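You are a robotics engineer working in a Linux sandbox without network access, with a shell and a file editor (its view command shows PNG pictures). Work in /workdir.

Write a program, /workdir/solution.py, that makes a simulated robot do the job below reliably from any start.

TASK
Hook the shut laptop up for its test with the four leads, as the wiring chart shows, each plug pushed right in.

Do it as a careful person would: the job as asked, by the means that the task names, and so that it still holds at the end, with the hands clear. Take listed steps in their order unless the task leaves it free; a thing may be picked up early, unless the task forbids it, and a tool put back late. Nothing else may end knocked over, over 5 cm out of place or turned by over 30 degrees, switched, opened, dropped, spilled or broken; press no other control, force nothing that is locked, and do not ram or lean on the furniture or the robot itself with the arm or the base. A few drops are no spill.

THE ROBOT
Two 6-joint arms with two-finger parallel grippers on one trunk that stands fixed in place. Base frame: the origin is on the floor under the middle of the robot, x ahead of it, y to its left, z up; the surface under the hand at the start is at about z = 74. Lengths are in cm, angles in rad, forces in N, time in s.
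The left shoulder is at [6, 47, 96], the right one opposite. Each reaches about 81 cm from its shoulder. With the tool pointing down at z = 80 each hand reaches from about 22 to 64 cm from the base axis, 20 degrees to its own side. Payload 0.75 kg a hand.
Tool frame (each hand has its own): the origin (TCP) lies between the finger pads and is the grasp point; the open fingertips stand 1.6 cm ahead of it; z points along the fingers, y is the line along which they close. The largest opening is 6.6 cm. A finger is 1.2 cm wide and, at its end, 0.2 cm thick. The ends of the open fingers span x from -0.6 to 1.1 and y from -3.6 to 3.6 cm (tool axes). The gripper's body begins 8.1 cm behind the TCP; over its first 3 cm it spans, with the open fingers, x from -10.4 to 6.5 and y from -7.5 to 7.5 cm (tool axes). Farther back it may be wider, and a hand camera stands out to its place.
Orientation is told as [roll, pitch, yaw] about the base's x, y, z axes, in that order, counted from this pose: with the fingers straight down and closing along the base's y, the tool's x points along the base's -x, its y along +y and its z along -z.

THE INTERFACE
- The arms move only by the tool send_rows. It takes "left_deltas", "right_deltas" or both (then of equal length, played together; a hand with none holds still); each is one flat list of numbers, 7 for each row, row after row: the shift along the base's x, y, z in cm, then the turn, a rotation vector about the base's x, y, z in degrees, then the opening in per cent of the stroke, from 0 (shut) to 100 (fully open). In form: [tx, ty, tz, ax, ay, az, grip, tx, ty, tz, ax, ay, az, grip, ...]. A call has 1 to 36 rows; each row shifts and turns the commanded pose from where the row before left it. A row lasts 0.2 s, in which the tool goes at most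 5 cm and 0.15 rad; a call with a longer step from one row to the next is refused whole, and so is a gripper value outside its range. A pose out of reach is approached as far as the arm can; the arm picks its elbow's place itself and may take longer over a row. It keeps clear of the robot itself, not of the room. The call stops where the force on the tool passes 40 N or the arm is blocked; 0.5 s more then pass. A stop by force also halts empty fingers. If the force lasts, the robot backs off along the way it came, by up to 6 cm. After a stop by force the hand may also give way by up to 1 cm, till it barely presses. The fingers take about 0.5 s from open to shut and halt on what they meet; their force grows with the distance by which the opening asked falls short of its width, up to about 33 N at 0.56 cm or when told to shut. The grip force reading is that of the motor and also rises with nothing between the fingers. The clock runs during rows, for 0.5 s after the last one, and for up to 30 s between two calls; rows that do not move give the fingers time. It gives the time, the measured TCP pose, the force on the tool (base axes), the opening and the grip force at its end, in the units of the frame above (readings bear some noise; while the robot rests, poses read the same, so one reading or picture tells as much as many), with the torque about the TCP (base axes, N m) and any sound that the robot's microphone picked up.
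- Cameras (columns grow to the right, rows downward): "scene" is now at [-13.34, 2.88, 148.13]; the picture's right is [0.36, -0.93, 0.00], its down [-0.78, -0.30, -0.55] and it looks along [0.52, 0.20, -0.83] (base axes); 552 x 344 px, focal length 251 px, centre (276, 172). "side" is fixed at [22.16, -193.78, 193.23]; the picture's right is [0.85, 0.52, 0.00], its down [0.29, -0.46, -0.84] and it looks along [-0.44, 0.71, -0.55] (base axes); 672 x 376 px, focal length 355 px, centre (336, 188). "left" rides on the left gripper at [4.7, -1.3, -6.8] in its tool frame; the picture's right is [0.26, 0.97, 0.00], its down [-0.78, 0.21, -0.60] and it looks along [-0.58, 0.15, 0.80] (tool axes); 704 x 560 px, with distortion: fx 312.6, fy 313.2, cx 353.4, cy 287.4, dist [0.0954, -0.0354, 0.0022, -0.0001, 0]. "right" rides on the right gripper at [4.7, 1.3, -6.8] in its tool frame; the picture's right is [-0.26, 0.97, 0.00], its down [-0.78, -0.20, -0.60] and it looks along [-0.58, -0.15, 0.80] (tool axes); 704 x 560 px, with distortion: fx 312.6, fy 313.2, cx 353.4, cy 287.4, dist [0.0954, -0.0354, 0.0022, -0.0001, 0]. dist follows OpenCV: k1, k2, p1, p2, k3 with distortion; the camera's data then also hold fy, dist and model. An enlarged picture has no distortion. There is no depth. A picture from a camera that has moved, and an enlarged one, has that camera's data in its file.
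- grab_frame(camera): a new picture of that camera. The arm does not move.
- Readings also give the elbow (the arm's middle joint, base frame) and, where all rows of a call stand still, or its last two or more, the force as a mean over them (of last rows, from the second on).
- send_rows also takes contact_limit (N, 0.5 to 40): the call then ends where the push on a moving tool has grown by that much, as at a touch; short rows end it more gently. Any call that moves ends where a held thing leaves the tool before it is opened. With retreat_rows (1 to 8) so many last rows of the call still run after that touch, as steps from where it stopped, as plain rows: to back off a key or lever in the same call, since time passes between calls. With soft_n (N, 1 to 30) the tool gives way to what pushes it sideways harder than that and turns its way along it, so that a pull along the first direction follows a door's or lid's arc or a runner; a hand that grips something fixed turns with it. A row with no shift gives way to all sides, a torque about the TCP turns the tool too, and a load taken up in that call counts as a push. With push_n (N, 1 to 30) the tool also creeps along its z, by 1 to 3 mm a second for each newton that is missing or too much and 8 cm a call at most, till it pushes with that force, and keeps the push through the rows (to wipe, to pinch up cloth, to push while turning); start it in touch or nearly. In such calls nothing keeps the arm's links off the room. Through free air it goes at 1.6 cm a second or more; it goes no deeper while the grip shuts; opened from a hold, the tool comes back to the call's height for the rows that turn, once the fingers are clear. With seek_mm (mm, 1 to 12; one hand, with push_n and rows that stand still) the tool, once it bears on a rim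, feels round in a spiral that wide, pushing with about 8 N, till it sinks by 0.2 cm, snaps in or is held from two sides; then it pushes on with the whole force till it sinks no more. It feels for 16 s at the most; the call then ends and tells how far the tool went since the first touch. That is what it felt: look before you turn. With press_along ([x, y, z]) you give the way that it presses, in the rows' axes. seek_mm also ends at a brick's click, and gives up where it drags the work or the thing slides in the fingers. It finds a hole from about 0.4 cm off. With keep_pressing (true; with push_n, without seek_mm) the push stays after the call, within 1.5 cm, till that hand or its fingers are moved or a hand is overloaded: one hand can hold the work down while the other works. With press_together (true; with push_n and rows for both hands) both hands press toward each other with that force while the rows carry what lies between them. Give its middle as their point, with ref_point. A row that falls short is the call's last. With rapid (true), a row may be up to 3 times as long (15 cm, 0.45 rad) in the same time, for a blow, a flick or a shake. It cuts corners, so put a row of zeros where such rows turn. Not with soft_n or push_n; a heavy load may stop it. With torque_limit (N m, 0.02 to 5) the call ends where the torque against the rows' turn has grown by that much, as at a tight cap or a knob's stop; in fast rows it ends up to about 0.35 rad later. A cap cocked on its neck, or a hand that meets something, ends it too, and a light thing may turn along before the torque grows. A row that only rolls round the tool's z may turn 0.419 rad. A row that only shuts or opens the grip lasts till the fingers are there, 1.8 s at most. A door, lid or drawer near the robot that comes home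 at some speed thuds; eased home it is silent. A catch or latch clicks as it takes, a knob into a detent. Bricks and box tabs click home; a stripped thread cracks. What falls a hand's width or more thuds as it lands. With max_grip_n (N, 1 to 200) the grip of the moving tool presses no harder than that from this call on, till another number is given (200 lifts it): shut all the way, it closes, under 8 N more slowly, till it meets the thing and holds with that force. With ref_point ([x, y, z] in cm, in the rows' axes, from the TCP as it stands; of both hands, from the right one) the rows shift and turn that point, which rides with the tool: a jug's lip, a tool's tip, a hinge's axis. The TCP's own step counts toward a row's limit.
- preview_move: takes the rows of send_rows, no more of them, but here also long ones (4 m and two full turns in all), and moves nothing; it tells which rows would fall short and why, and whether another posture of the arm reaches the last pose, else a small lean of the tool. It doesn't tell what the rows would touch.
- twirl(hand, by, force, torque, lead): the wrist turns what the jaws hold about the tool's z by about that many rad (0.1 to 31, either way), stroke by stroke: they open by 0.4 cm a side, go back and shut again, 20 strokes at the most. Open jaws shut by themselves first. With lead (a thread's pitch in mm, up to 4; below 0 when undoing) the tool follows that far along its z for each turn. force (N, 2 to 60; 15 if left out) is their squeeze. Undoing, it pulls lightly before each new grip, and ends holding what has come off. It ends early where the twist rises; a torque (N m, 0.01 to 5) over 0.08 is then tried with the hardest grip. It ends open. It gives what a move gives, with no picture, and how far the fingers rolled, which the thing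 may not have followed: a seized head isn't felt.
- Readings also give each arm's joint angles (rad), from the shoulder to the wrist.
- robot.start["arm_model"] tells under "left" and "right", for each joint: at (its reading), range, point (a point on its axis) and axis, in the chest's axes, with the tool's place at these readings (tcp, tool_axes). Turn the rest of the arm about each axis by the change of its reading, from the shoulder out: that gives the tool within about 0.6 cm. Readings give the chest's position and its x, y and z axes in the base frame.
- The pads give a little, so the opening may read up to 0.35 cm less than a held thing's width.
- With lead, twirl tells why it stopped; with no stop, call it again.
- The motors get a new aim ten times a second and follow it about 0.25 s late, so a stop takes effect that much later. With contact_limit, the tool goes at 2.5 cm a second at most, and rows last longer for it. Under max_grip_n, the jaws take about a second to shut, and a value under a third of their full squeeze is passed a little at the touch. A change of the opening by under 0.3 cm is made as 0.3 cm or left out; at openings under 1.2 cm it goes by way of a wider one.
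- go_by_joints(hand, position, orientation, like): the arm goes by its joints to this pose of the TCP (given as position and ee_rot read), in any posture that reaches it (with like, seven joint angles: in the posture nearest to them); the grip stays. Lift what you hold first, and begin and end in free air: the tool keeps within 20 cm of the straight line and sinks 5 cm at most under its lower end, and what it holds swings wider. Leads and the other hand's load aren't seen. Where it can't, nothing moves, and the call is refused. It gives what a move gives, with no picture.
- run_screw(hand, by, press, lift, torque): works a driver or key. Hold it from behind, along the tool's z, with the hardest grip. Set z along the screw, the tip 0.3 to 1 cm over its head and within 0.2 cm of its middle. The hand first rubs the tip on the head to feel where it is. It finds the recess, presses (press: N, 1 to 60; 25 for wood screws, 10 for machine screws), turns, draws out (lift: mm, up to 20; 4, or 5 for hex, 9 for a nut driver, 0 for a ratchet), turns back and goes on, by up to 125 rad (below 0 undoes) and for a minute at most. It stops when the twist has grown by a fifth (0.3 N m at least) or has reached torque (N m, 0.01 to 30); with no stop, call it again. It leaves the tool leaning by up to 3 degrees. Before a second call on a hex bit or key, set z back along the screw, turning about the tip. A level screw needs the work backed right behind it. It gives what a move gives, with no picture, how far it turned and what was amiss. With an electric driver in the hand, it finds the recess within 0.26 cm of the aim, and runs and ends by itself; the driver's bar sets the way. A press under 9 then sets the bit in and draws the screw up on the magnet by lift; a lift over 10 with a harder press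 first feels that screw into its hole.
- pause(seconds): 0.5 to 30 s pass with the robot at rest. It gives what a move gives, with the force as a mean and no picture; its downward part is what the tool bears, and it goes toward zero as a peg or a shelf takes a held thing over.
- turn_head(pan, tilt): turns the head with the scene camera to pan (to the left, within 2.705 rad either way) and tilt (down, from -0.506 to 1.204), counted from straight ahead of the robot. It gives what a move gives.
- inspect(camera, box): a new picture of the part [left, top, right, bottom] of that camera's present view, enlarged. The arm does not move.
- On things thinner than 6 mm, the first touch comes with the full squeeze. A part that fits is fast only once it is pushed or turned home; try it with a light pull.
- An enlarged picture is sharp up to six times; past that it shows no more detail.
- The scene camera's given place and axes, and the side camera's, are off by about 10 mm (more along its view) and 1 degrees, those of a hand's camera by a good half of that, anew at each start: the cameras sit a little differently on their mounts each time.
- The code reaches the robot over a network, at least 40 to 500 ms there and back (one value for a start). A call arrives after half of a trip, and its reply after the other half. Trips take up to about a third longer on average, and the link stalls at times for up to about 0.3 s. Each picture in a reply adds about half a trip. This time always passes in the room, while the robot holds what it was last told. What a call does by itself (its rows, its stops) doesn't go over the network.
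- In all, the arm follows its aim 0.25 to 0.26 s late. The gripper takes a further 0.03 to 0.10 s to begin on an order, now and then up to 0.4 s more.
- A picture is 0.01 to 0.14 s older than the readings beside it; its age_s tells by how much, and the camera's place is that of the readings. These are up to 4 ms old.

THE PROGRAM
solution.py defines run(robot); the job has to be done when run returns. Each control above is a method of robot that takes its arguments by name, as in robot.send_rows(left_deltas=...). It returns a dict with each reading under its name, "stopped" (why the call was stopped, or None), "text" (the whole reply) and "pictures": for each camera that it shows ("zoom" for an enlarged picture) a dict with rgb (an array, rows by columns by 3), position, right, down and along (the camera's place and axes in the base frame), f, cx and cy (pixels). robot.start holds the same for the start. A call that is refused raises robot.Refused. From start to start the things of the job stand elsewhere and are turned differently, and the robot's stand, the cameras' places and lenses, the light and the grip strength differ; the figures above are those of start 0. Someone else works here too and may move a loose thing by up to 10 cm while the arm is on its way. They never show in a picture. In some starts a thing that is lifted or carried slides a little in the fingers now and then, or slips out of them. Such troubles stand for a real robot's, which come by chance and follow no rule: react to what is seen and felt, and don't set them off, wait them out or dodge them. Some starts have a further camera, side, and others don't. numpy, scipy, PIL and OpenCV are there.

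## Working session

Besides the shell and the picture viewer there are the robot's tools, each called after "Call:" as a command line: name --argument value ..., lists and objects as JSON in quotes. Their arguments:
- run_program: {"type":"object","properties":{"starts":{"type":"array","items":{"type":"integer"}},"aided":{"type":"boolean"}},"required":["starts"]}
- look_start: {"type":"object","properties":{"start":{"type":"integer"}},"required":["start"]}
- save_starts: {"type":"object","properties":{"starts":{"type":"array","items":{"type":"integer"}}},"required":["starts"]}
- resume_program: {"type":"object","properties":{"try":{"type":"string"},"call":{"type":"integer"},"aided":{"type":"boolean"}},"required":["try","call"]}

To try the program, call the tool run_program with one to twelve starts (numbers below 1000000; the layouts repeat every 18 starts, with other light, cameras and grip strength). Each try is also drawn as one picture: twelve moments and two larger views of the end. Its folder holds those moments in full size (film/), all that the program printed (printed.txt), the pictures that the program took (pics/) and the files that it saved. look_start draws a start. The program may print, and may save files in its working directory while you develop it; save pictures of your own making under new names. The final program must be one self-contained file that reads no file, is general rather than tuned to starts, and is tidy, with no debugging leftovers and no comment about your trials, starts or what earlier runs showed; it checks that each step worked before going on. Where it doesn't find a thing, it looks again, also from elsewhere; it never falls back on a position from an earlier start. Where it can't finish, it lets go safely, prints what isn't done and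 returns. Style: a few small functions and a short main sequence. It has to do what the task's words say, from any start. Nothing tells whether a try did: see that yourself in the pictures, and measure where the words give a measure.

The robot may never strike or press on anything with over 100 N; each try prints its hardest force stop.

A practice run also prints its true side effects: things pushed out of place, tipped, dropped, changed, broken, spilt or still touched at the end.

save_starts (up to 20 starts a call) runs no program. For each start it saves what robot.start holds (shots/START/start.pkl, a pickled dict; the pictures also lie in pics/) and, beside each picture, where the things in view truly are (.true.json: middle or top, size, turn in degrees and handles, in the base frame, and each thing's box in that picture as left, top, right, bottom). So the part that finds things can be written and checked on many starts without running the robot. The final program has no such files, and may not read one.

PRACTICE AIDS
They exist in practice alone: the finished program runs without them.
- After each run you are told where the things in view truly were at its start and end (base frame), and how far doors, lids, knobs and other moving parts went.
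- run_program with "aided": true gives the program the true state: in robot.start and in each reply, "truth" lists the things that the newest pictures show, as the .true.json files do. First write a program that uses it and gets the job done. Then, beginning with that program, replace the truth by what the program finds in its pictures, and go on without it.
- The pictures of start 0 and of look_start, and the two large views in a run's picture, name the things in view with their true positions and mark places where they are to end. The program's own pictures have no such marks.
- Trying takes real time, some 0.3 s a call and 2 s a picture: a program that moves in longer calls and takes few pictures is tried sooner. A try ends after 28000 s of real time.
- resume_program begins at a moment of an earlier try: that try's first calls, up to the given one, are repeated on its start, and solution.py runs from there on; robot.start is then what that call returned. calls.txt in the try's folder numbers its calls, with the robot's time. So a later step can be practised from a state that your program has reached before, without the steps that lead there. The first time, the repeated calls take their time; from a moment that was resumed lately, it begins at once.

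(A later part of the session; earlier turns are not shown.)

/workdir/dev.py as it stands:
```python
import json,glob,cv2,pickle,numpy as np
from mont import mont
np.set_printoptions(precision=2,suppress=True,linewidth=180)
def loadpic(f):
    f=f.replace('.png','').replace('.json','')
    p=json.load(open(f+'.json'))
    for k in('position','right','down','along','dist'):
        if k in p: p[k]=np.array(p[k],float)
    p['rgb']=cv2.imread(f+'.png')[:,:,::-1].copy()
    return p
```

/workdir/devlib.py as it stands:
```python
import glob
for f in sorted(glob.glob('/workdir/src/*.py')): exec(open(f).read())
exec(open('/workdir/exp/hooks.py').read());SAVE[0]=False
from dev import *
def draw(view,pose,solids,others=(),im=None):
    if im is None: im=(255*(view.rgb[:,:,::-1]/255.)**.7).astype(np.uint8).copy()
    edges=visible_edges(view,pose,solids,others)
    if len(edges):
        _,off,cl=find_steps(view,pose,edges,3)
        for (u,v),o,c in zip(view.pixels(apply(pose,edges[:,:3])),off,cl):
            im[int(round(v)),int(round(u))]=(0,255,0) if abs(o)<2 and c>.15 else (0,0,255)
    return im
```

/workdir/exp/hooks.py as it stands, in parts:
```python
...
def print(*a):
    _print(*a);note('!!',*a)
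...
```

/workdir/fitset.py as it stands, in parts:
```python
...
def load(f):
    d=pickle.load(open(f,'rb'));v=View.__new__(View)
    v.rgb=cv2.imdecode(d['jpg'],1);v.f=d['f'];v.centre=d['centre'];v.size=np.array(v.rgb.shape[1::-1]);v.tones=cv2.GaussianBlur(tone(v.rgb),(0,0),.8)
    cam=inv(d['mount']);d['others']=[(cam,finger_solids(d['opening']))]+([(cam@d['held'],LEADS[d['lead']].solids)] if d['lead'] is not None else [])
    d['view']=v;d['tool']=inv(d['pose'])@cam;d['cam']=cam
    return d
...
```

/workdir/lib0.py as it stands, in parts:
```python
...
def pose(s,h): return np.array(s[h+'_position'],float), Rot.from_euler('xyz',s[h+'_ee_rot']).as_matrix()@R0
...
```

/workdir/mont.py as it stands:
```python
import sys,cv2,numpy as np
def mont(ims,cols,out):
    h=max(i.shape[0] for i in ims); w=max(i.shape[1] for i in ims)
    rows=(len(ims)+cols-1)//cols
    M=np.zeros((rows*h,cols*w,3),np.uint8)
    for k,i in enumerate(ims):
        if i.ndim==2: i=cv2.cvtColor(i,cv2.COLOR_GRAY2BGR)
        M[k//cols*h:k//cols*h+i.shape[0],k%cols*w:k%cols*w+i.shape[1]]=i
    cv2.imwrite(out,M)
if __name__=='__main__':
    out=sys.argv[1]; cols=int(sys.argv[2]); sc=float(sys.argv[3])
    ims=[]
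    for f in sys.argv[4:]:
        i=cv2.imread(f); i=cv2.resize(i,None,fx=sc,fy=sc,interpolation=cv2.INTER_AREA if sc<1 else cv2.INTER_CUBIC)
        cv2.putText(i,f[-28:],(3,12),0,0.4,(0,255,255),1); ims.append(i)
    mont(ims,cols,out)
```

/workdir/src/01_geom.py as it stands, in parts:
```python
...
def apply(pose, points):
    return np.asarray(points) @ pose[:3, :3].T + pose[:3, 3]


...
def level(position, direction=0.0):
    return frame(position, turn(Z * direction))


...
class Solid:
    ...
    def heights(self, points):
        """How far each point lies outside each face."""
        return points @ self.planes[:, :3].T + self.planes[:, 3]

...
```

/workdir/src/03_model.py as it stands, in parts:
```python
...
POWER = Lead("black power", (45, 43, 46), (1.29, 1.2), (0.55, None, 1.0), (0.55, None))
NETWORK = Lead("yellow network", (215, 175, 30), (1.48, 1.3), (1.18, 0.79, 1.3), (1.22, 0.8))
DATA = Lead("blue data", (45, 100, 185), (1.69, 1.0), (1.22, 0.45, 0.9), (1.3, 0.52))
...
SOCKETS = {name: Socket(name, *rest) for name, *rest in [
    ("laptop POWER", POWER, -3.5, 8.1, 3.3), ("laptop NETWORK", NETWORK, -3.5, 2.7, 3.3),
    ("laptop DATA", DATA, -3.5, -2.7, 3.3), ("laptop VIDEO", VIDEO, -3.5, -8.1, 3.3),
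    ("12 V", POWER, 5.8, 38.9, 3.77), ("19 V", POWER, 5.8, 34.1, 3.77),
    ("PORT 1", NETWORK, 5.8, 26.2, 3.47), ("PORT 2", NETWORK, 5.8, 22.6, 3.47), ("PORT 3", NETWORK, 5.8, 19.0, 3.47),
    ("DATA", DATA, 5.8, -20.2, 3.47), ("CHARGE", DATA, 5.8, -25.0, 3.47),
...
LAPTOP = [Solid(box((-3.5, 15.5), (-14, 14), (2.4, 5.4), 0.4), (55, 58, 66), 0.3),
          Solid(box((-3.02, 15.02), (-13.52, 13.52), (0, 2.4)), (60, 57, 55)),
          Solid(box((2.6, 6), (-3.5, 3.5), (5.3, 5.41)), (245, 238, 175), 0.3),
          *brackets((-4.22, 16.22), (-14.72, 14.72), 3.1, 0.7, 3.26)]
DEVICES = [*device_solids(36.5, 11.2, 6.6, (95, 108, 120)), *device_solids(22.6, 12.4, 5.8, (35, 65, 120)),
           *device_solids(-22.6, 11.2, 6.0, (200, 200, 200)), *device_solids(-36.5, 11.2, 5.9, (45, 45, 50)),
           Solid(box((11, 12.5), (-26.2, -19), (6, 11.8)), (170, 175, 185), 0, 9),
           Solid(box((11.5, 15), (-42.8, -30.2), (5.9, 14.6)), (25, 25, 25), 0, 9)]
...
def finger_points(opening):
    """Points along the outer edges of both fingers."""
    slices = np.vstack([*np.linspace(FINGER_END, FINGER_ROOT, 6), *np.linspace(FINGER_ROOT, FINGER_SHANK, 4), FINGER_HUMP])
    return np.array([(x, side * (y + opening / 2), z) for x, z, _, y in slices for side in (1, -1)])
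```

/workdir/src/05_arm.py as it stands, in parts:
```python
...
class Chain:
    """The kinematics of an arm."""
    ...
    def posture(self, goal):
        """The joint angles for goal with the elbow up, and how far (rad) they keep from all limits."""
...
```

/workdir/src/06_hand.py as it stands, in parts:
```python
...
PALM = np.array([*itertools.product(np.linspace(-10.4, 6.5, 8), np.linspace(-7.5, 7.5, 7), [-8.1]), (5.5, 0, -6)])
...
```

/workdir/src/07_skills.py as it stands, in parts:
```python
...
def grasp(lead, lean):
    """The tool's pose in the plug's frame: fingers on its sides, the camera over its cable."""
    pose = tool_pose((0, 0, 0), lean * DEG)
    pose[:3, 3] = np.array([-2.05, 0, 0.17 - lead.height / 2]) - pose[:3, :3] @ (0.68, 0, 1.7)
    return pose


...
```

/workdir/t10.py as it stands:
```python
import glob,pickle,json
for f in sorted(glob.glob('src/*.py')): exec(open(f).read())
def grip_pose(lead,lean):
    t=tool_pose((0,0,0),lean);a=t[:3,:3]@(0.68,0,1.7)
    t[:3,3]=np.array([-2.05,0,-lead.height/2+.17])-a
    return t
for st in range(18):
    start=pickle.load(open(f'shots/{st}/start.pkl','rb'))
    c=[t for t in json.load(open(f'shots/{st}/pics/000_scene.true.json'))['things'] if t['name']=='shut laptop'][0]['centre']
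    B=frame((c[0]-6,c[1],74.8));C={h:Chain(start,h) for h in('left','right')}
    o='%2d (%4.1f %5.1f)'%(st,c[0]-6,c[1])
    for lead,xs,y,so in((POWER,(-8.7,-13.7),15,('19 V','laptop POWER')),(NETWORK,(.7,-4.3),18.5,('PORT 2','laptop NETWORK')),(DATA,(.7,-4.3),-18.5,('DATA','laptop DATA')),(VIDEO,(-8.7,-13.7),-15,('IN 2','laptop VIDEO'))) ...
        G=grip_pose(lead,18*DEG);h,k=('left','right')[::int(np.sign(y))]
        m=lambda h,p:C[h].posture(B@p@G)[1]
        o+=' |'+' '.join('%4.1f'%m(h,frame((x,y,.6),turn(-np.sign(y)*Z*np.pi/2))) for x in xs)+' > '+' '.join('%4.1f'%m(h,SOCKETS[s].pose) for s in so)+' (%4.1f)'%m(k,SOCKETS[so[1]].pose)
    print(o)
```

```bash
cd /workdir; python3 summ.py runs/020_start{0,11,3,10}
```

```text
##### runs/020_start0 board [42.43  9.72 75.69] 0.00511303
[5] 19 V: L 0.23/18 L3 0:.76 8:.41 14:-.16* => -0.12
[48] laptop POWER: L 0.25/18 L3 0:.80 8:.52 14:.32 20:.30 25:-.17* => -0.12
[91] IN 2: R 0.25/18 L3 0:.77 4:.62 8:.49 14:.37 20:-.06* => -0.01
[135] laptop VIDEO: R 0.25/18 L3 0:.85 4~:.78 4~:.72 8:.60 14:.60 20:.44 25:.36 29:.35(-5,-13) 32:-.07* => -0.04
[183] PORT 2: L 0.25/18 L3 0:1.13 8:.67 14:.27 20:-.01* =>  0.02
[227] laptop NETWORK: L 0.25/18 L3 0:1.13 8:.61 14:.30 20:-.04* => -0.02
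[267] DATA: R 0.25/18 L3 0:.83 4:.72 8:.60 14:.41 20:-.08* => -0.04
[309] laptop DATA: R 0.05/30 L4 0:.77 4:.63 8:.56 14:.33 20:-.08* => -0.01 <19 V 0.97 -0.02> <lPOWER 0.98 0.13> <IN 2 0.98 -0.05> <lVIDEO 0.94 0.00> <PORT 2 0.99 -0.06> <lNETWORK 0.85 0.03> <DATA 0.97 -0.01> <lDATA 0.96 -0.00> {[370] !! not done: []}
##### runs/020_start11 board [44.76 -5.76 76.64] -0.0044359
[5] 19 V: L 0.25/18 L3 0:.77 8:.48 14:.32 20:-.14* => -0.10
[50] laptop POWER: L 0.25/18 L4 0:.86(6,-18) 4~:.65 8:.49 14:.40 20:-.07* => -0.08
[99] IN 2: R 0.25/18 L4 0:.88(-21,23) 4~:.85(-15,16) 4~:.85(-14,15) 4~:.85(-11,14) 4~:.85(-10,14) 4~:.85(-10,14) 4~:.64(12,2) 8:.47(12,2) 14:-.05* => -0.02
[153] laptop VIDEO: R 0.25/18 L3 0:.84(-10,-2) 4~:.62 8:.45 14:.12 20:-.04 => -0.02
[193] PORT 2: L 0.25/18 L3 0:1.06 8:.63 14:.02* => -0.01
[231] laptop NETWORK: L 0.19/24 L3 0:1.14(-8,-5) 4~:.91 8:.50 14:.18 20:-.06 25:-.06 => -0.05
[273] DATA: R 0.25/18 L5 0:.86(-20,13) 4~:.84(-18,7) 4~:.84(-16,7) 4~:.63 8:.52 14:.35 20:-.06* => -0.02
[323] laptop DATA: R 0.25/18 L3 0:.69 8:.41 14:-.05* => -0.01 <19 V 0.94 -0.03> <lPOWER 0.99 0.07> <IN 2 0.99 -0.02> <lVIDEO 0.95 -0.01> <PORT 2 0.96 -0.01> <lNETWORK 0.85 0.01> <DATA 0.93 -0.04> <lDATA 0.96 0.03> {[376] !! not done: []}
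##### runs/020_start3 board [51.93 12.65 74.74] -0.0115957
[5] 19 V: L 0.25/18 L3 0:.78 8:.43 14:-.05* => -0.06
[46] laptop POWER: L 0.25/18 L3 0:.84 4~:.72 8:.60 14:.42 20:.31 25:-.12* => -0.09
[94] IN 2: R 0.25/18 L4 0:.88(-15,17) 4~:.85(-12,10) 4~:.85(-12,10) 4~:.85(-12,10) 4~:.85(-12,10) 4~:.64(10,-1) 4~:.60(11,1) 8:.50 14:.43 20:.00* => -0.00
[148] laptop VIDEO: R 0.04/30 L3 0:.89 4:.69 8:.66 14:.46 20:.02* =>  0.02
[188] PORT 2: L 0.25/18 {[207] loc 0.57} L4 0:1.09 8:.59 14:.19 20:-.03 25:-.02 =>  0.04
[232] laptop NETWORK: L 0.25/18 L3 0:1.13 8:.53 14:.04* =>  0.07
[272] DATA: R 0.17/24 L3 0:.80 4:.61 8:.40 14:-.10* => -0.09
[312] laptop DATA: R 0.25/18 {[330] relay [-12.   -8.    0.5] 0.0}
[330] laptop DATA: L 0.25/18 L3 0:.75 8:.50 14:.35 20:-.13* => -0.09 <19 V 0.95 -0.01> <lPOWER 0.95 0.00> <IN 2 0.96 -0.00> <lVIDEO 0.91 0.03> <PORT 2 0.96 -0.04> <lNETWORK 0.77 0.05> <DATA 0.99 -0.04> <lDATA 0.94 -0.02> {[385] !! not done: []}
##### runs/020_start10 board [58.35 -4.58 76.18] 0.00015295
 {[5] loc 0.59}
[5] 19 V: L 0.25/18 L3 0:.79 4~:.62 8:.50 14:.42 20:.03 25:-.11 => -0.11
[54] laptop POWER: L 0.14/30 L3 0:.82 4~:.50 {[95] pm 0.00} {[96] pm 0.00} {[97] pm 0.00} {[97] !! the black power plug is not where it was expected} {[99] pm 0.00} {[100] pm 0.00} {[101] pm 0.00} {[101] !! the black power plug is not where it was expected}
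[101] laptop POWER: <lPOWER 0.95 0.20> {[108] seat [ 0.17 -0.04 -0.05| 0.3 -0.9  3.5]} {[112] pm 0.00} {[113] pm 0.00} {[114] pm 0.00} {[114] !! the black power plug is not where it was expected}
[114] laptop POWER: <lPOWER 0.95 0.20> {[121] seat [ 0.17 -0.03 -0.04| 0.3 -1.0  3.5]} {[125] pm 0.00} {[126] pm 0.00} {[127] pm 0.00} {[127] !! the black power plug is not where it was expected}
[127] laptop POWER: <lPOWER 0.95 0.20> {[134] seat [ 0.17 -0.03 -0.05| 0.3 -1.0  3.6]} {[140] pm 0.00} {[141] pm 0.00} {[142] pm 0.00} {[142] !! the black power plug is not where it was expected}
[142] IN 2: R 0.25/18 L3 0:.79 4:.62 8:.44 14:.04 20:-.04 => -0.02
[184] laptop VIDEO: R 0.25/18 L3 0:.77(-9,-6) 4~:.62 8:.55 14:.44 20:.05 25:-.07 => -0.03
[226] PORT 2: L 0.19/24 L5 0:1.24(7,25) 4~:.90(-3,-26) 8:.61 14:.18 20:.01* =>  0.05
[276] laptop NETWORK: L 0.25/18 {held 1.39 [ 0.26  0.04  0.04| 0.1 -0.1 -0.2]} {[302] relay [-12.     4.     0.65] 0.0}
[302] laptop NETWORK: L 0.24/18 {[321] relay [-12.     4.     0.65] 0.0}
[321] laptop NETWORK: L 0.23/24 {[338] relay [-10.     4.     0.65] 0.0}
[338] laptop NETWORK: R 0.09/30 L3 0:1.18(-34,-70) 4~:1.19(-48,-40) 4~:.88(21,6) 8:.43(24,7) 14:.23(18,6) 20:-.13(14,4)* =>  0.01
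[379] DATA: R 0.25/18 L3 0:.81 4~:.65 8:.49 14:.39 20:-.09* => -0.05
[425] laptop DATA: R 0.23/24 L3 0:.78 4:.72 4~:.60 8:.56 14:.42 20:-.01 25:-.08 => -0.04 <19 V 0.89 -0.00> <lPOWER 0.87 0.29> <IN 2 0.99 -0.07> <lVIDEO 0.98 -0.02> <PORT 2 0.98 -0.07> <lNETWORK 0.91 -0.01> <DATA 0.98 -0.05> <lDATA 0.99 -0.03> {[486] !! not done: ['laptop POWER']}
```

View /workdir/runs/020_start0/film.png

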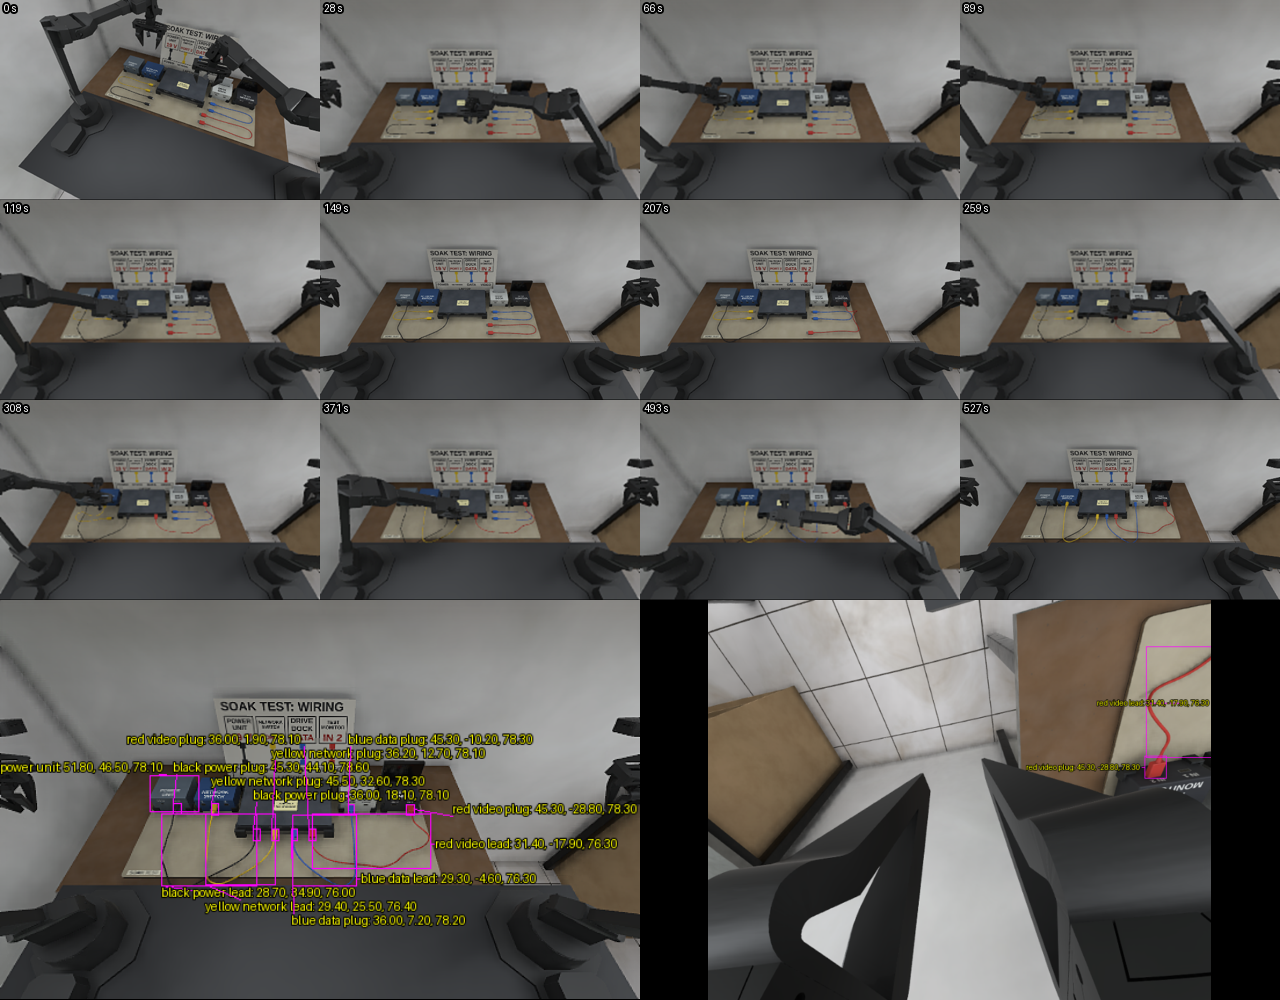

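```bash
cd /workdir && python3 mont.py v/c1.png 3 0.8 runs/020_start10/t091_plug.jpg runs/020_start10/t093_plug.jpg runs/020_start10/t095_plug.jpg runs/020_start10/t094_locate.jpg runs/020_start10/t108_plug.jpg runs/020_start10/t112_plug.jpg; sed -n '/^\[135\] ==/,/^\[183\]/p' runs/020_start0/log.txt | grep push | cut -c1-140; sed -n '/^\[99\] ==/,/^\[153\]/p' runs/020_start11/log.txt | grep "line\|push" | cut -c1-140; grep "^\[1[23].\]" runs/020_start11/steps.txt | sed 's/\. / /g; s/\.\]/]/g; s/  */ /g' | tail -8
```

```text
[163] push [0. 0. 0.] 0.85 [-0.05 -0.07  0.01| 0.1 -0.1  0.0] [-2.52, -4.08, 2.09] {}
[165] push [ 4.   -1.49  0.16] 0.78 [-0.12 -0.07  0.01| 0.2 -0.1 -0.4] [-2.95, 3.13, 0.97] {}
[167] push [ 4.   -2.99  0.26] 0.72 [-0.18  0.04 -0.03| 0.5  0.3 -0.2] [-5.89, -1.79, -2.62] {}
[169] push [8. 0. 0.] 0.60 [-0.30 -0.02 -0.01| 0.3  0.0  0.0] [-9.78, -3.24, 2.05] {}
[171] push [14.  0.  0.] 0.60 [-0.30 -0.02 -0.01| 0.4  0.0 -0.2] [-13.59, -0.17, 1.24] {}
[173] push [20.  0.  0.] 0.44 [-0.46 -0.00 -0.03| 0.3  0.1 -0.4] [-19.49, -2.93, -2.23] {}
[175] push [25.  0.  0.] 0.36 [-0.54 -0.02 -0.04| 0.3  0.1 -0.1] [-25.54, -12.06, 0.51] {}
[177] push [29.  0.  0.] 0.35 [-0.55 -0.05 -0.13| 0.4  1.5 -0.4] [-30.8, -18.9, -0.64] {}
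[179] push [32.  0.  0.] -0.07 [-0.97 -0.05 -0.03| 0.2  0.4 -0.5] [-31.09, -22.63, -1.23] {'heard': 'snap'}
[123] line [ 2.06 -0.19  0.14|-0.5 -0.7 -0.4]
[125] line [ 0.85  0.02  0.14| 0.0 -0.4  0.3]
[127] line [ 0.38 -0.01  0.11| 0.1 -0.5  0.1]
[129] line [ 0.43 -0.01  0.08| 0.2 -0.3  0.1]
[131] push [0. 0. 0.] 0.88 [-0.02 -0.21  0.23|-0.2 -0.5 -0.0] [-4.54, 0.44, 1.61] {}
[133] push [ 4.   -1.01  1.11] 0.85 [-0.05 -0.15  0.16|-0.0 -0.7 -0.3] [-10.13, 1.19, -2.22] {}
[135] push [ 4.   -2.02  2.22] 0.85 [-0.05 -0.14  0.15| 0.1 -0.8 -0.2] [-12.08, 1.68, -1.89] {}
[137] push [ 4.   -3.03  3.32] 0.85 [-0.05 -0.11  0.14| 0.0 -0.9 -0.2] [-12.45, 2.76, -1.0] {}
[139] push [ 4.   -3.95  4.51] 0.85 [-0.05 -0.10  0.14| 0.0 -0.8 -0.2] [-11.33, 3.19, 0.78] {}
[141] push [ 4.   -4.85  5.71] 0.85 [-0.05 -0.10  0.14| 0.1 -0.8 -0.2] [-13.33, 4.03, -1.13] {}
[143] push [ 4.   -5.73  6.93] 0.64 [-0.26  0.12  0.02|-0.1  1.0  0.4] [-7.52, 4.17, -4.08] {}
[147] push [8. 0. 0.] 0.47 [-0.43  0.12  0.02| 0.3 -0.2  0.1] [-14.83, -0.9, 2.8] {}
[149] push [14.  0.  0.] -0.05 [-0.95  0.06  0.01| 0.1  0.0  0.0] [-18.15, -0.82, 1.96] {'heard': 'snap'}
[121] right miss [ 0.38 -0.06 0.08|-0.2 -0.5 0.1] want [ -3 96 -13 -55 -40 54] err [ 1 -4 8 7 4 -3] sag [ 10 3 -9 -44 4 54] band [ 5 12 8 1 1 3]
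[123] right miss [-0.00 0.07 0.09| 0.1 -0.1 0.4] want [ 0 22 -41 -27 9 28] err [-0 3 -1 -7 -1 12] sag [ 10 5 -15 -50 1 56] band [ 5 12 8 2 1 4]
[125] right miss [ 0.18 0.02 0.07| 0.1 -0.1 -0.0] want [ -0 7 -16 3 3 -10] err [ 0 -2 6 -3 -1 3] sag [ 10 4 -14 -45 1 49] band [ 5 12 8 2 1 3]
[125] right miss [ 0.02 0.03 0.06| 0.2 -0.1 -0.0] want [-1 2 -6 4 2 -4] err [ 1 1 -0 -7 0 6] sag [ 10 4 -17 -44 2 47] band [ 5 12 8 2 1 4]
[127] right miss [-0.13 0.06 -0.03| 0.3 -0.1 0.0] want [ -1 -3 6 4 -11 -5] err [ 1 3 -7 -11 6 10] sag [ 10 4 -17 -40 2 41] band [ 5 12 8 1 1 3]
[127] right miss [-0.03 -0.14 -0.13|-0.2 -0.0 -0.5] want [ -1 -2 7 11 -6 -10] err [ 1 -3 -2 13 4 -18] sag [ 10 3 -14 -32 -0 30] band [ 5 12 9 1 2 3]
[127] right miss [ 0.17 -0.02 0.12|-0.0 0.0 0.0] want [ -1 3 1 -11 -4 16] err [ 1 -1 8 -1 -7 2] sag [ 10 4 -13 -39 -2 45] band [ 5 12 9 0 2 2]
[127] right miss [ 0.07 0.04 0.04| 0.1 0.0 0.1] want [-1 1 -7 -2 7 1] err [ 1 -1 3 -8 -3 9] sag [ 10 4 -16 -39 1 44] band [ 5 12 9 0 2 2]
```

View /workdir/v/c1.png

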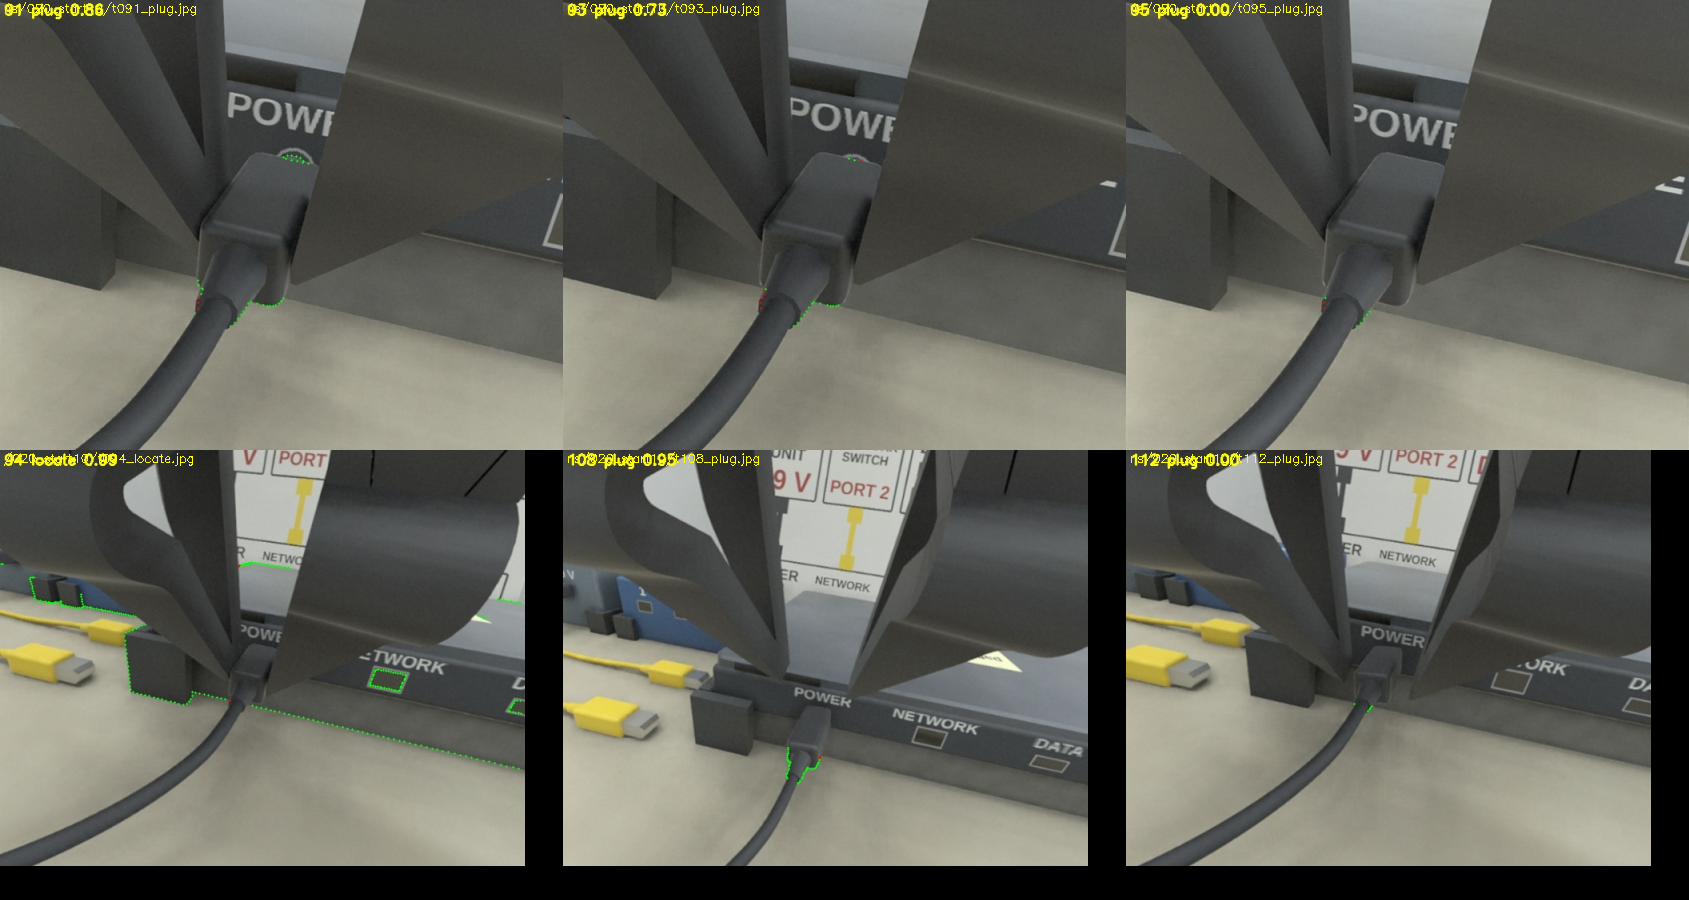

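```bash
cd /workdir && sed -n '/^\[276\] ==/,/^\[379\] ==/p' runs/020_start10/log.txt | cut -c1-150; sed -n '/^\[312\] ==/,/^\[34.\]/p' runs/020_start3/log.txt | cut -c1-150; python3 t10.py 2>&1 | tail -19; cat runs/020_start10/calls.txt | awk '{d=$2-p; if(d>12) print $0, d; p=$2}'
```

```text
[276] == laptop NETWORK
[279] socket laptop NETWORK 0.34 [-0.02 -0.01 -0.00|-0.0 -0.0  0.2]
[284] loose [([-4.5, 18.4, 0.6], -85)]
[284] way left 0.25 17.999999999999986
[300] pick [ 0.08 -0.30  0.02|-0.2 -0.2 -0.2]
[302] held 1.39 [ 0.26  0.04  0.04| 0.1 -0.1 -0.2]
[302] relay [-12.     4.     0.65] 0.0
[302] == laptop NETWORK
[305] socket laptop NETWORK 0.34 [-0.03 -0.01 -0.00|-0.0 -0.0  0.2]
[309] loose [([-12.3, 2.9, 0.6], -45)]
[309] way left 0.24 17.999999999999986
[319] pick [-0.08 -0.06 -0.11| 0.3  0.1 -0.3]
[321] held 1.39 [-0.08  0.06 -0.00| 0.1 -0.9 -0.2]
[321] relay [-12.     4.     0.65] 0.0
[321] == laptop NETWORK
[324] socket laptop NETWORK 0.34 [-0.03 -0.01 -0.00|-0.0 -0.0  0.2]
[328] loose [([-11.8, 2.9, 0.6], -40)]
[328] way left 0.23 23.99999999999997
[336] pick [ 0.01 -0.07 -0.03|-0.1  0.4 -0.2]
[338]    plug match 0.65
[338] held 1.39 [-0.03  0.06 -0.02|-0.4  0.7 -0.4]
[338] relay [-10.     4.     0.65] 0.0
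[338] == laptop NETWORK
[341] socket laptop NETWORK 0.34 [-0.02 -0.01 -0.00|-0.0 -0.0  0.2]
[345] loose [([-9.9, 3.7, 0.6], -8)]
[345] way right 0.09 29.99999999999999
[353] pick [ 0.12 -0.03  0.02| 0.1 -0.2  0.8]
[355]    plug match 0.67
[355] held 1.39 [ 0.11 -0.01  0.04| 0.2 -0.2  0.8]
[359] line [ 1.54  0.33  0.05|-0.3  0.4  0.4]
[361] line [ 0.93 -0.02  0.01| 0.0 -0.0  0.2]
[363] line [ 0.39 -0.01  0.04|-0.0 -0.1 -0.1]
[365] push [0. 0. 0.] 1.18 [-0.12 -0.34 -0.70|-0.5  0.7 -0.3] [-4.32, -4.66, 0.96] {}
[367] push [ 4.   -0.65 -1.35] 1.19 [-0.11 -0.48 -0.40|-0.5 -0.5 -0.0] [-7.93, -4.83, 1.97] {}
[369] push [ 4.   -1.8  -2.31] 0.88 [-0.42  0.21  0.06| 0.1  0.3  0.2] [-2.36, 3.5, 1.4] {}
[371] push [8. 0. 0.] 0.43 [-0.87  0.24  0.07|-0.1 -0.2  0.4] [-9.04, -3.25, -3.55] {}
[373] push [14.  0.  0.] 0.23 [-1.07  0.18  0.06| 0.4 -0.3  0.2] [-15.74, -6.48, -3.02] {}
[375] push [20.  0.  0.] -0.13 [-1.43  0.14  0.04| 0.2  0.2  0.1] [-19.27, -5.46, -3.83] {'heard': 'snap'}
[379] released [ 0.01  0.05 -0.02|-0.2 -0.3  0.0]
[379] == DATA
[312] == laptop DATA
[315] socket laptop DATA 0.23 [-0.02 -0.01 -0.00| 0.0 -0.1  0.1]
[320] loose [([-4.4, -18.3, 0.5], 73)]
[320] way right 0.25 17.999999999999986
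[328] pick [ 0.01  0.06  0.09|-0.1 -0.2 -0.1]
[330] held 1.58 [ 0.03 -0.00  0.09|-0.3  0.1 -0.0]
[330] relay [-12.   -8.    0.5] 0.0
[330] == laptop DATA
[333] socket laptop DATA 0.23 [-0.02 -0.01 -0.00| 0.0 -0.1  0.1]
[338] loose [([-12.3, -7.0, 0.5], 41)]
[338] way left 0.25 17.999999999999986
[346] pick [-0.02 -0.00 -0.08| 0.3  0.1 -0.1]
 0 (40.8  10.0) | 0.4  0.3 >  0.3  0.6 (-1.0) | 0.6  0.5 >  0.4  0.7 (-1.0) | 0.5  0.6 >  0.5  0.1 ( 0.6) | 0.5  0.5 >  0.5  0.4 ( 0.5)
 1 (39.8  -3.7) | 0.5  0.4 >  0.4  0.5 ( 0.3) | 0.6  0.5 >  0.6  0.4 ( 0.5) | 0.6  0.5 >  0.5  0.6 ( 0.2) | 0.4  0.3 >  0.3  0.7 (-1.0)
 2 (39.4   6.4) | 0.4  0.3 >  0.3  0.6 (-1.0) | 0.6  0.5 >  0.4  0.7 (-0.0) | 0.6  0.5 >  0.6  0.3 ( 0.5) | 0.5  0.4 >  0.4  0.5 ( 0.4)
 3 (49.5  12.7) | 0.6  0.5 >  0.5  0.6 (-1.0) | 0.6  0.7 >  0.5  0.6 (-1.0) | 0.3  0.4 >  0.2 -1.0 ( 0.5) | 0.4  0.5 >  0.6 -1.0 ( 0.4)
 4 (40.0   0.7) | 0.4  0.3 >  0.4  0.6 ( 0.0) | 0.6  0.5 >  0.5  0.5 ( 0.3) | 0.6  0.5 >  0.6  0.5 ( 0.4) | 0.4  0.3 >  0.4  0.6 ( 0.1)
 5 (45.4  -4.7) | 0.6  0.5 >  0.5  0.4 ( 0.2) | 0.5  0.6 >  0.6  0.3 ( 0.4) | 0.6  0.6 >  0.6  0.5 (-1.0) | 0.5  0.4 >  0.4  0.6 (-1.0)
 6 (40.5   3.1) | 0.4  0.3 >  0.4  0.7 (-1.0) | 0.6  0.5 >  0.5  0.6 ( 0.2) | 0.6  0.5 >  0.7  0.4 ( 0.4) | 0.5  0.4 >  0.4  0.6 ( 0.2)
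 7 (45.1   7.2) | 0.5  0.4 >  0.4  0.6 (-1.0) | 0.6  0.6 >  0.5  0.6 (-1.0) | 0.5  0.6 >  0.5  0.2 ( 0.5) | 0.6  0.5 >  0.5  0.4 ( 0.3)
 8 (54.5 -10.9) | 0.3  0.5 >  0.4 -1.0 ( 0.2) | 0.1  0.3 >  0.2 -1.0 ( 0.4) | 0.4  0.6 >  0.5  0.5 (-1.0) | 0.6  0.6 >  0.6  0.6 (-1.0)
 9 (45.4  11.0) | 0.5  0.4 >  0.4  0.6 (-1.0) | 0.7  0.6 >  0.5  0.7 (-1.0) | 0.4  0.5 >  0.4 -1.0 ( 0.6) | 0.5  0.6 >  0.6  0.2 ( 0.4)
10 (55.4  -5.1) | 0.4  0.5 >  0.5  0.2 (-1.0) | 0.2  0.4 >  0.3 -1.0 ( 0.1) | 0.4  0.5 >  0.4  0.3 (-1.0) | 0.6  0.6 >  0.6  0.5 (-1.0)
11 (45.8  -5.0) | 0.6  0.5 >  0.5  0.4 ( 0.2) | 0.5  0.6 >  0.6  0.2 ( 0.4) | 0.6  0.6 >  0.6  0.5 (-1.0) | 0.5  0.4 >  0.4  0.6 (-1.0)
12 (50.1 -12.5) | 0.4  0.5 >  0.5 -1.0 ( 0.4) | 0.2  0.4 >  0.3 -1.0 ( 0.5) | 0.6  0.7 >  0.6  0.6 (-1.0) | 0.6  0.5 >  0.5  0.6 (-1.0)
13 (50.5   2.5) | 0.6  0.5 >  0.6  0.5 (-1.0) | 0.5  0.6 >  0.6  0.4 (-1.0) | 0.4  0.5 >  0.5  0.2 ( 0.2) | 0.6  0.6 >  0.6  0.4 (-1.0)
14 (54.3  -3.4) | 0.5  0.6 >  0.5  0.3 (-1.0) | 0.3  0.4 >  0.4 -0.0 ( 0.1) | 0.4  0.5 >  0.4  0.3 (-1.0) | 0.6  0.6 >  0.6  0.5 (-1.0)
15 (40.4  -4.0) | 0.5  0.4 >  0.5  0.5 ( 0.3) | 0.6  0.5 >  0.6  0.4 ( 0.5) | 0.6  0.5 >  0.5  0.6 ( 0.2) | 0.4  0.3 >  0.3  0.7 (-1.0)
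16 (45.8 -10.0) | 0.5  0.5 >  0.6  0.3 ( 0.4) | 0.4  0.5 >  0.5 -1.0 ( 0.5) | 0.6  0.6 >  0.5  0.6 (-1.0) | 0.5  0.4 >  0.4  0.6 (-1.0)
17 (45.8 -10.0) | 0.5  0.5 >  0.6  0.3 ( 0.4) | 0.4  0.5 >  0.5 -1.0 ( 0.5) | 0.6  0.6 >  0.5  0.6 (-1.0) | 0.5  0.4 >  0.4  0.6 (-1.0)
```

```bash
cd /workdir && grep "^\[2[89].\]\|^\[35[5-9]\]\|^\[36.\]" runs/020_start10/steps.txt | sed 's/\. / /g; s/\.\]/]/g; s/  */ /g' | tail -34; cat > t16.py <<'E'
from devlib import *
start=pickle.load(open('shots/10/start.pkl','rb'));B=level((55.4,-5.1,74.8))
for side in('left','right'):
    ch=Chain(start,side);print(ch.limits)
    for n in('laptop POWER','laptop NETWORK','laptop DATA'):
        s=SOCKETS[n]
        for lean in (12,18,24,30,36,42):
            q,m=ch.posture(B@s.pose@grasp(s.lead,lean));pts=apply(s.pose@grasp(s.lead,lean),np.vstack([PALM,finger_points(s.lead.width+1.3)]))
            print(side,n,lean,q,'%.2f'%m,'%.2f'%min(so.heights(pts).max(1).min() for so in LAPTOP+DEVICES))
E
python3 t16.py | grep -v "\-1.00"; python3 mont.py v/c1.png 3 0.8 runs/020_start10/t{288,294,300}_plug.jpg
```

```text
[284] left miss [-0.32 0.31 -0.88| 0.3 -1.0 0.7] want [ 16 -10 72 -8 -115 -23] err [ -4 10 -51 10 56 -8] sag [ 2 6 -43 -8 22 5] band [ 5 15 4 0 0 2]
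[286] left miss [ 0.39 -0.11 0.72|-0.5 -0.5 0.2] want [ -3 44 61 10 -119 -28] err [ 3 8 11 -1 -7 -2] sag [ 6 -4 8 -18 -33 13] band [ 6 15 4 0 0 2]
[286] left miss [ 0.18 -0.11 0.46|-0.3 -0.4 0.1] want [ -3 -8 -12 6 10 -6] err [ 0 7 3 -1 -0 -1] sag [ 4 -9 -1 -17 -28 15] band [ 6 15 4 0 0 2]
[286] left miss [ 0.13 -0.00 0.06|-0.0 -0.3 0.1] want [-0 -7 -3 0 0 1] err [ 0 1 1 3 4 -1] sag [ 4 -13 -2 -17 -28 15] band [ 6 15 4 0 1 2]
[288] left miss [-0.06 0.03 -0.05|-0.0 0.2 0.0] want [ 1 28 5 3 -42 -1] err [ 1 -1 -1 -3 -2 1] sag [ 4 -13 -3 -18 -30 16] band [ 6 15 4 0 0 2]
[290] left miss [ 0.00 -0.06 0.01|-0.0 -0.2 0.0] want [ 7 0 1 -14 -5 23] err [-2 1 -1 2 4 -2] sag [ 4 -13 -2 -17 -29 15] band [ 6 15 4 0 0 2]
[292] left miss [-0.01 -0.13 0.14|-0.1 0.0 -0.1] want [ 5 -1 1 -11 -7 10] err [-2 1 4 -1 -4 -0] sag [ 4 -13 -2 -18 -30 16] band [ 6 15 4 1 1 2]
[292] left miss [ 0.15 -0.04 -0.00|-0.1 -0.3 0.0] want [ 2 -1 -4 1 4 -1] err [ 0 -2 4 2 3 -0] sag [ 5 -13 -3 -18 -28 16] band [ 6 15 4 1 0 2]
[292] left miss [ 0.01 0.05 0.06| 0.2 0.1 0.1] want [-0 2 -4 -2 -3 1] err [ 0 -0 4 4 -7 -5] sag [ 5 -11 -5 -18 -30 16] band [ 6 15 5 0 0 2]
[294] left miss [-0.04 0.01 0.03|-0.0 0.0 0.0] want [ 2 27 -2 -4 -22 0] err [-0 2 -3 -1 1 -0] sag [ 5 -11 -6 -20 -27 19] band [ 6 15 5 0 0 1]
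[296] left miss [-0.09 -0.00 -0.05| 0.1 0.0 0.1] want [ 1 -2 2 -2 -1 4] err [-1 1 -4 2 2 -4] sag [ 5 -12 -5 -19 -28 19] band [ 6 15 5 0 0 1]
[298] left miss [ 0.07 -0.07 -0.06|-0.0 -0.1 -0.0] want [ 3 -1 5 -4 -5 5] err [-1 -3 4 0 0 -0] sag [ 6 -13 0 -20 -28 21] band [ 6 15 4 1 1 2]
[355] right miss [ 0.12 -0.08 0.15| 0.4 -0.2 -0.2] want [-4 -6 -1 3 -2 -9] err [ 2 6 -7 4 7 -7] sag [ -3 2 -38 23 16 -21] band [ 5 14 7 1 1 3]
[357] right miss [-0.15 0.17 0.07|-0.2 -0.0 -0.0] want [-12 62 -15 -12 -46 26] err [ -5 -3 9 0 -11 0] sag [ -5 -4 -24 20 8 -15] band [ 5 14 7 1 0 3]
[359] right miss [ 0.01 0.15 -0.05|-0.4 0.0 0.1] want [ -9 25 -54 21 23 -41] err [ -2 -9 16 -2 -11 8] sag [ -2 -1 -31 20 15 -15] band [ 5 14 7 1 0 3]
[359] right miss [-0.00 -0.08 0.05|-0.2 -0.1 0.1] want [ 2 10 -18 1 14 -7] err [-0 2 -3 4 -2 0] sag [ -1 4 -44 21 22 -19] band [ 5 14 7 1 1 3]
[359] right miss [-0.01 0.01 0.05| 0.1 -0.1 -0.0] want [ 0 -2 3 -4 2 1] err [-0 2 -3 2 3 -4] sag [ -1 3 -42 19 23 -19] band [ 5 14 7 1 1 3]
[361] right miss [-0.16 -0.02 -0.09|-0.3 0.1 0.2] want [ -9 9 -20 6 2 -17] err [-2 1 -4 1 -2 3] sag [ -1 2 -40 18 21 -17] band [ 5 14 7 1 1 3]
[361] right miss [-0.03 0.02 0.04| 0.2 -0.0 -0.1] want [ 3 1 2 -0 4 -3] err [-1 1 -2 0 1 -4] sag [ 0 2 -39 18 22 -18] band [ 5 14 7 1 1 3]
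[[-3.05 -1.82  0.03 -3.05 -1.83 -3.05]
 [ 3.05  1.22  3.11  3.05  2.2   3.05]]
left laptop POWER 12 [ 0.83  1.14  0.56 -0.16  1.3   0.86] 0.08 0.83
left laptop POWER 18 [ 0.86  1.05  0.77 -0.26  1.13  0.95] 0.18 1.07
left laptop POWER 24 [ 0.89  0.99  0.92 -0.38  1.    1.06] 0.24 1.15
left laptop POWER 30 [ 0.92  0.95  1.03 -0.53  0.9   1.2 ] 0.27 1.20
left laptop POWER 36 [ 0.95  0.92  1.12 -0.7   0.83  1.36] 0.30 1.26
left laptop POWER 42 [ 0.97  0.91  1.19 -0.89  0.79  1.55] 0.31 1.33
left laptop NETWORK 30 [ 0.97  1.2   0.53 -0.47  1.15  1.11] 0.02 1.20
left laptop NETWORK 36 [ 1.    1.13  0.7  -0.61  1.03  1.25] 0.09 1.26
left laptop NETWORK 42 [ 1.03  1.1   0.81 -0.77  0.96  1.4 ] 0.12 1.33
[[-3.05 -1.82  0.03 -3.05 -1.83 -3.05]
 [ 3.05  1.22  3.11  3.05  2.2   3.05]]
right laptop POWER 30 [ 0.98  1.26  0.41 -0.46  1.2   1.09] -0.03 1.20
right laptop POWER 36 [ 1.01  1.17  0.63 -0.6   1.06  1.23] 0.05 1.26
right laptop POWER 42 [ 1.03  1.13  0.75 -0.76  0.98  1.38] 0.09 1.33
right laptop NETWORK 12 [ 0.84  1.19  0.48 -0.16  1.34  0.86] 0.04 0.83
right laptop NETWORK 18 [ 0.87  1.07  0.72 -0.26  1.15  0.95] 0.15 1.06
right laptop NETWORK 24 [ 0.9   1.01  0.88 -0.38  1.02  1.06] 0.21 1.15
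right laptop NETWORK 30 [ 0.93  0.97  0.99 -0.53  0.92  1.19] 0.25 1.20
right laptop NETWORK 36 [ 0.95  0.94  1.09 -0.69  0.85  1.35] 0.28 1.26
right laptop NETWORK 42 [ 0.98  0.93  1.16 -0.88  0.81  1.53] 0.29 1.33
right laptop DATA 12 [ 0.78  0.94  0.97 -0.16  1.09  0.84] 0.29 0.84
right laptop DATA 18 [ 0.8   0.88  1.1  -0.27  0.96  0.94] 0.34 1.09
right laptop DATA 24 [ 0.83  0.84  1.21 -0.41  0.85  1.07] 0.38 1.15
right laptop DATA 30 [ 0.86  0.81  1.3  -0.58  0.76  1.23] 0.41 1.20
right laptop DATA 36 [ 0.89  0.8   1.37 -0.78  0.7   1.43] 0.42 1.26
right laptop DATA 42 [ 0.92  0.79  1.44 -1.    0.68  1.66] 0.43 1.33
```

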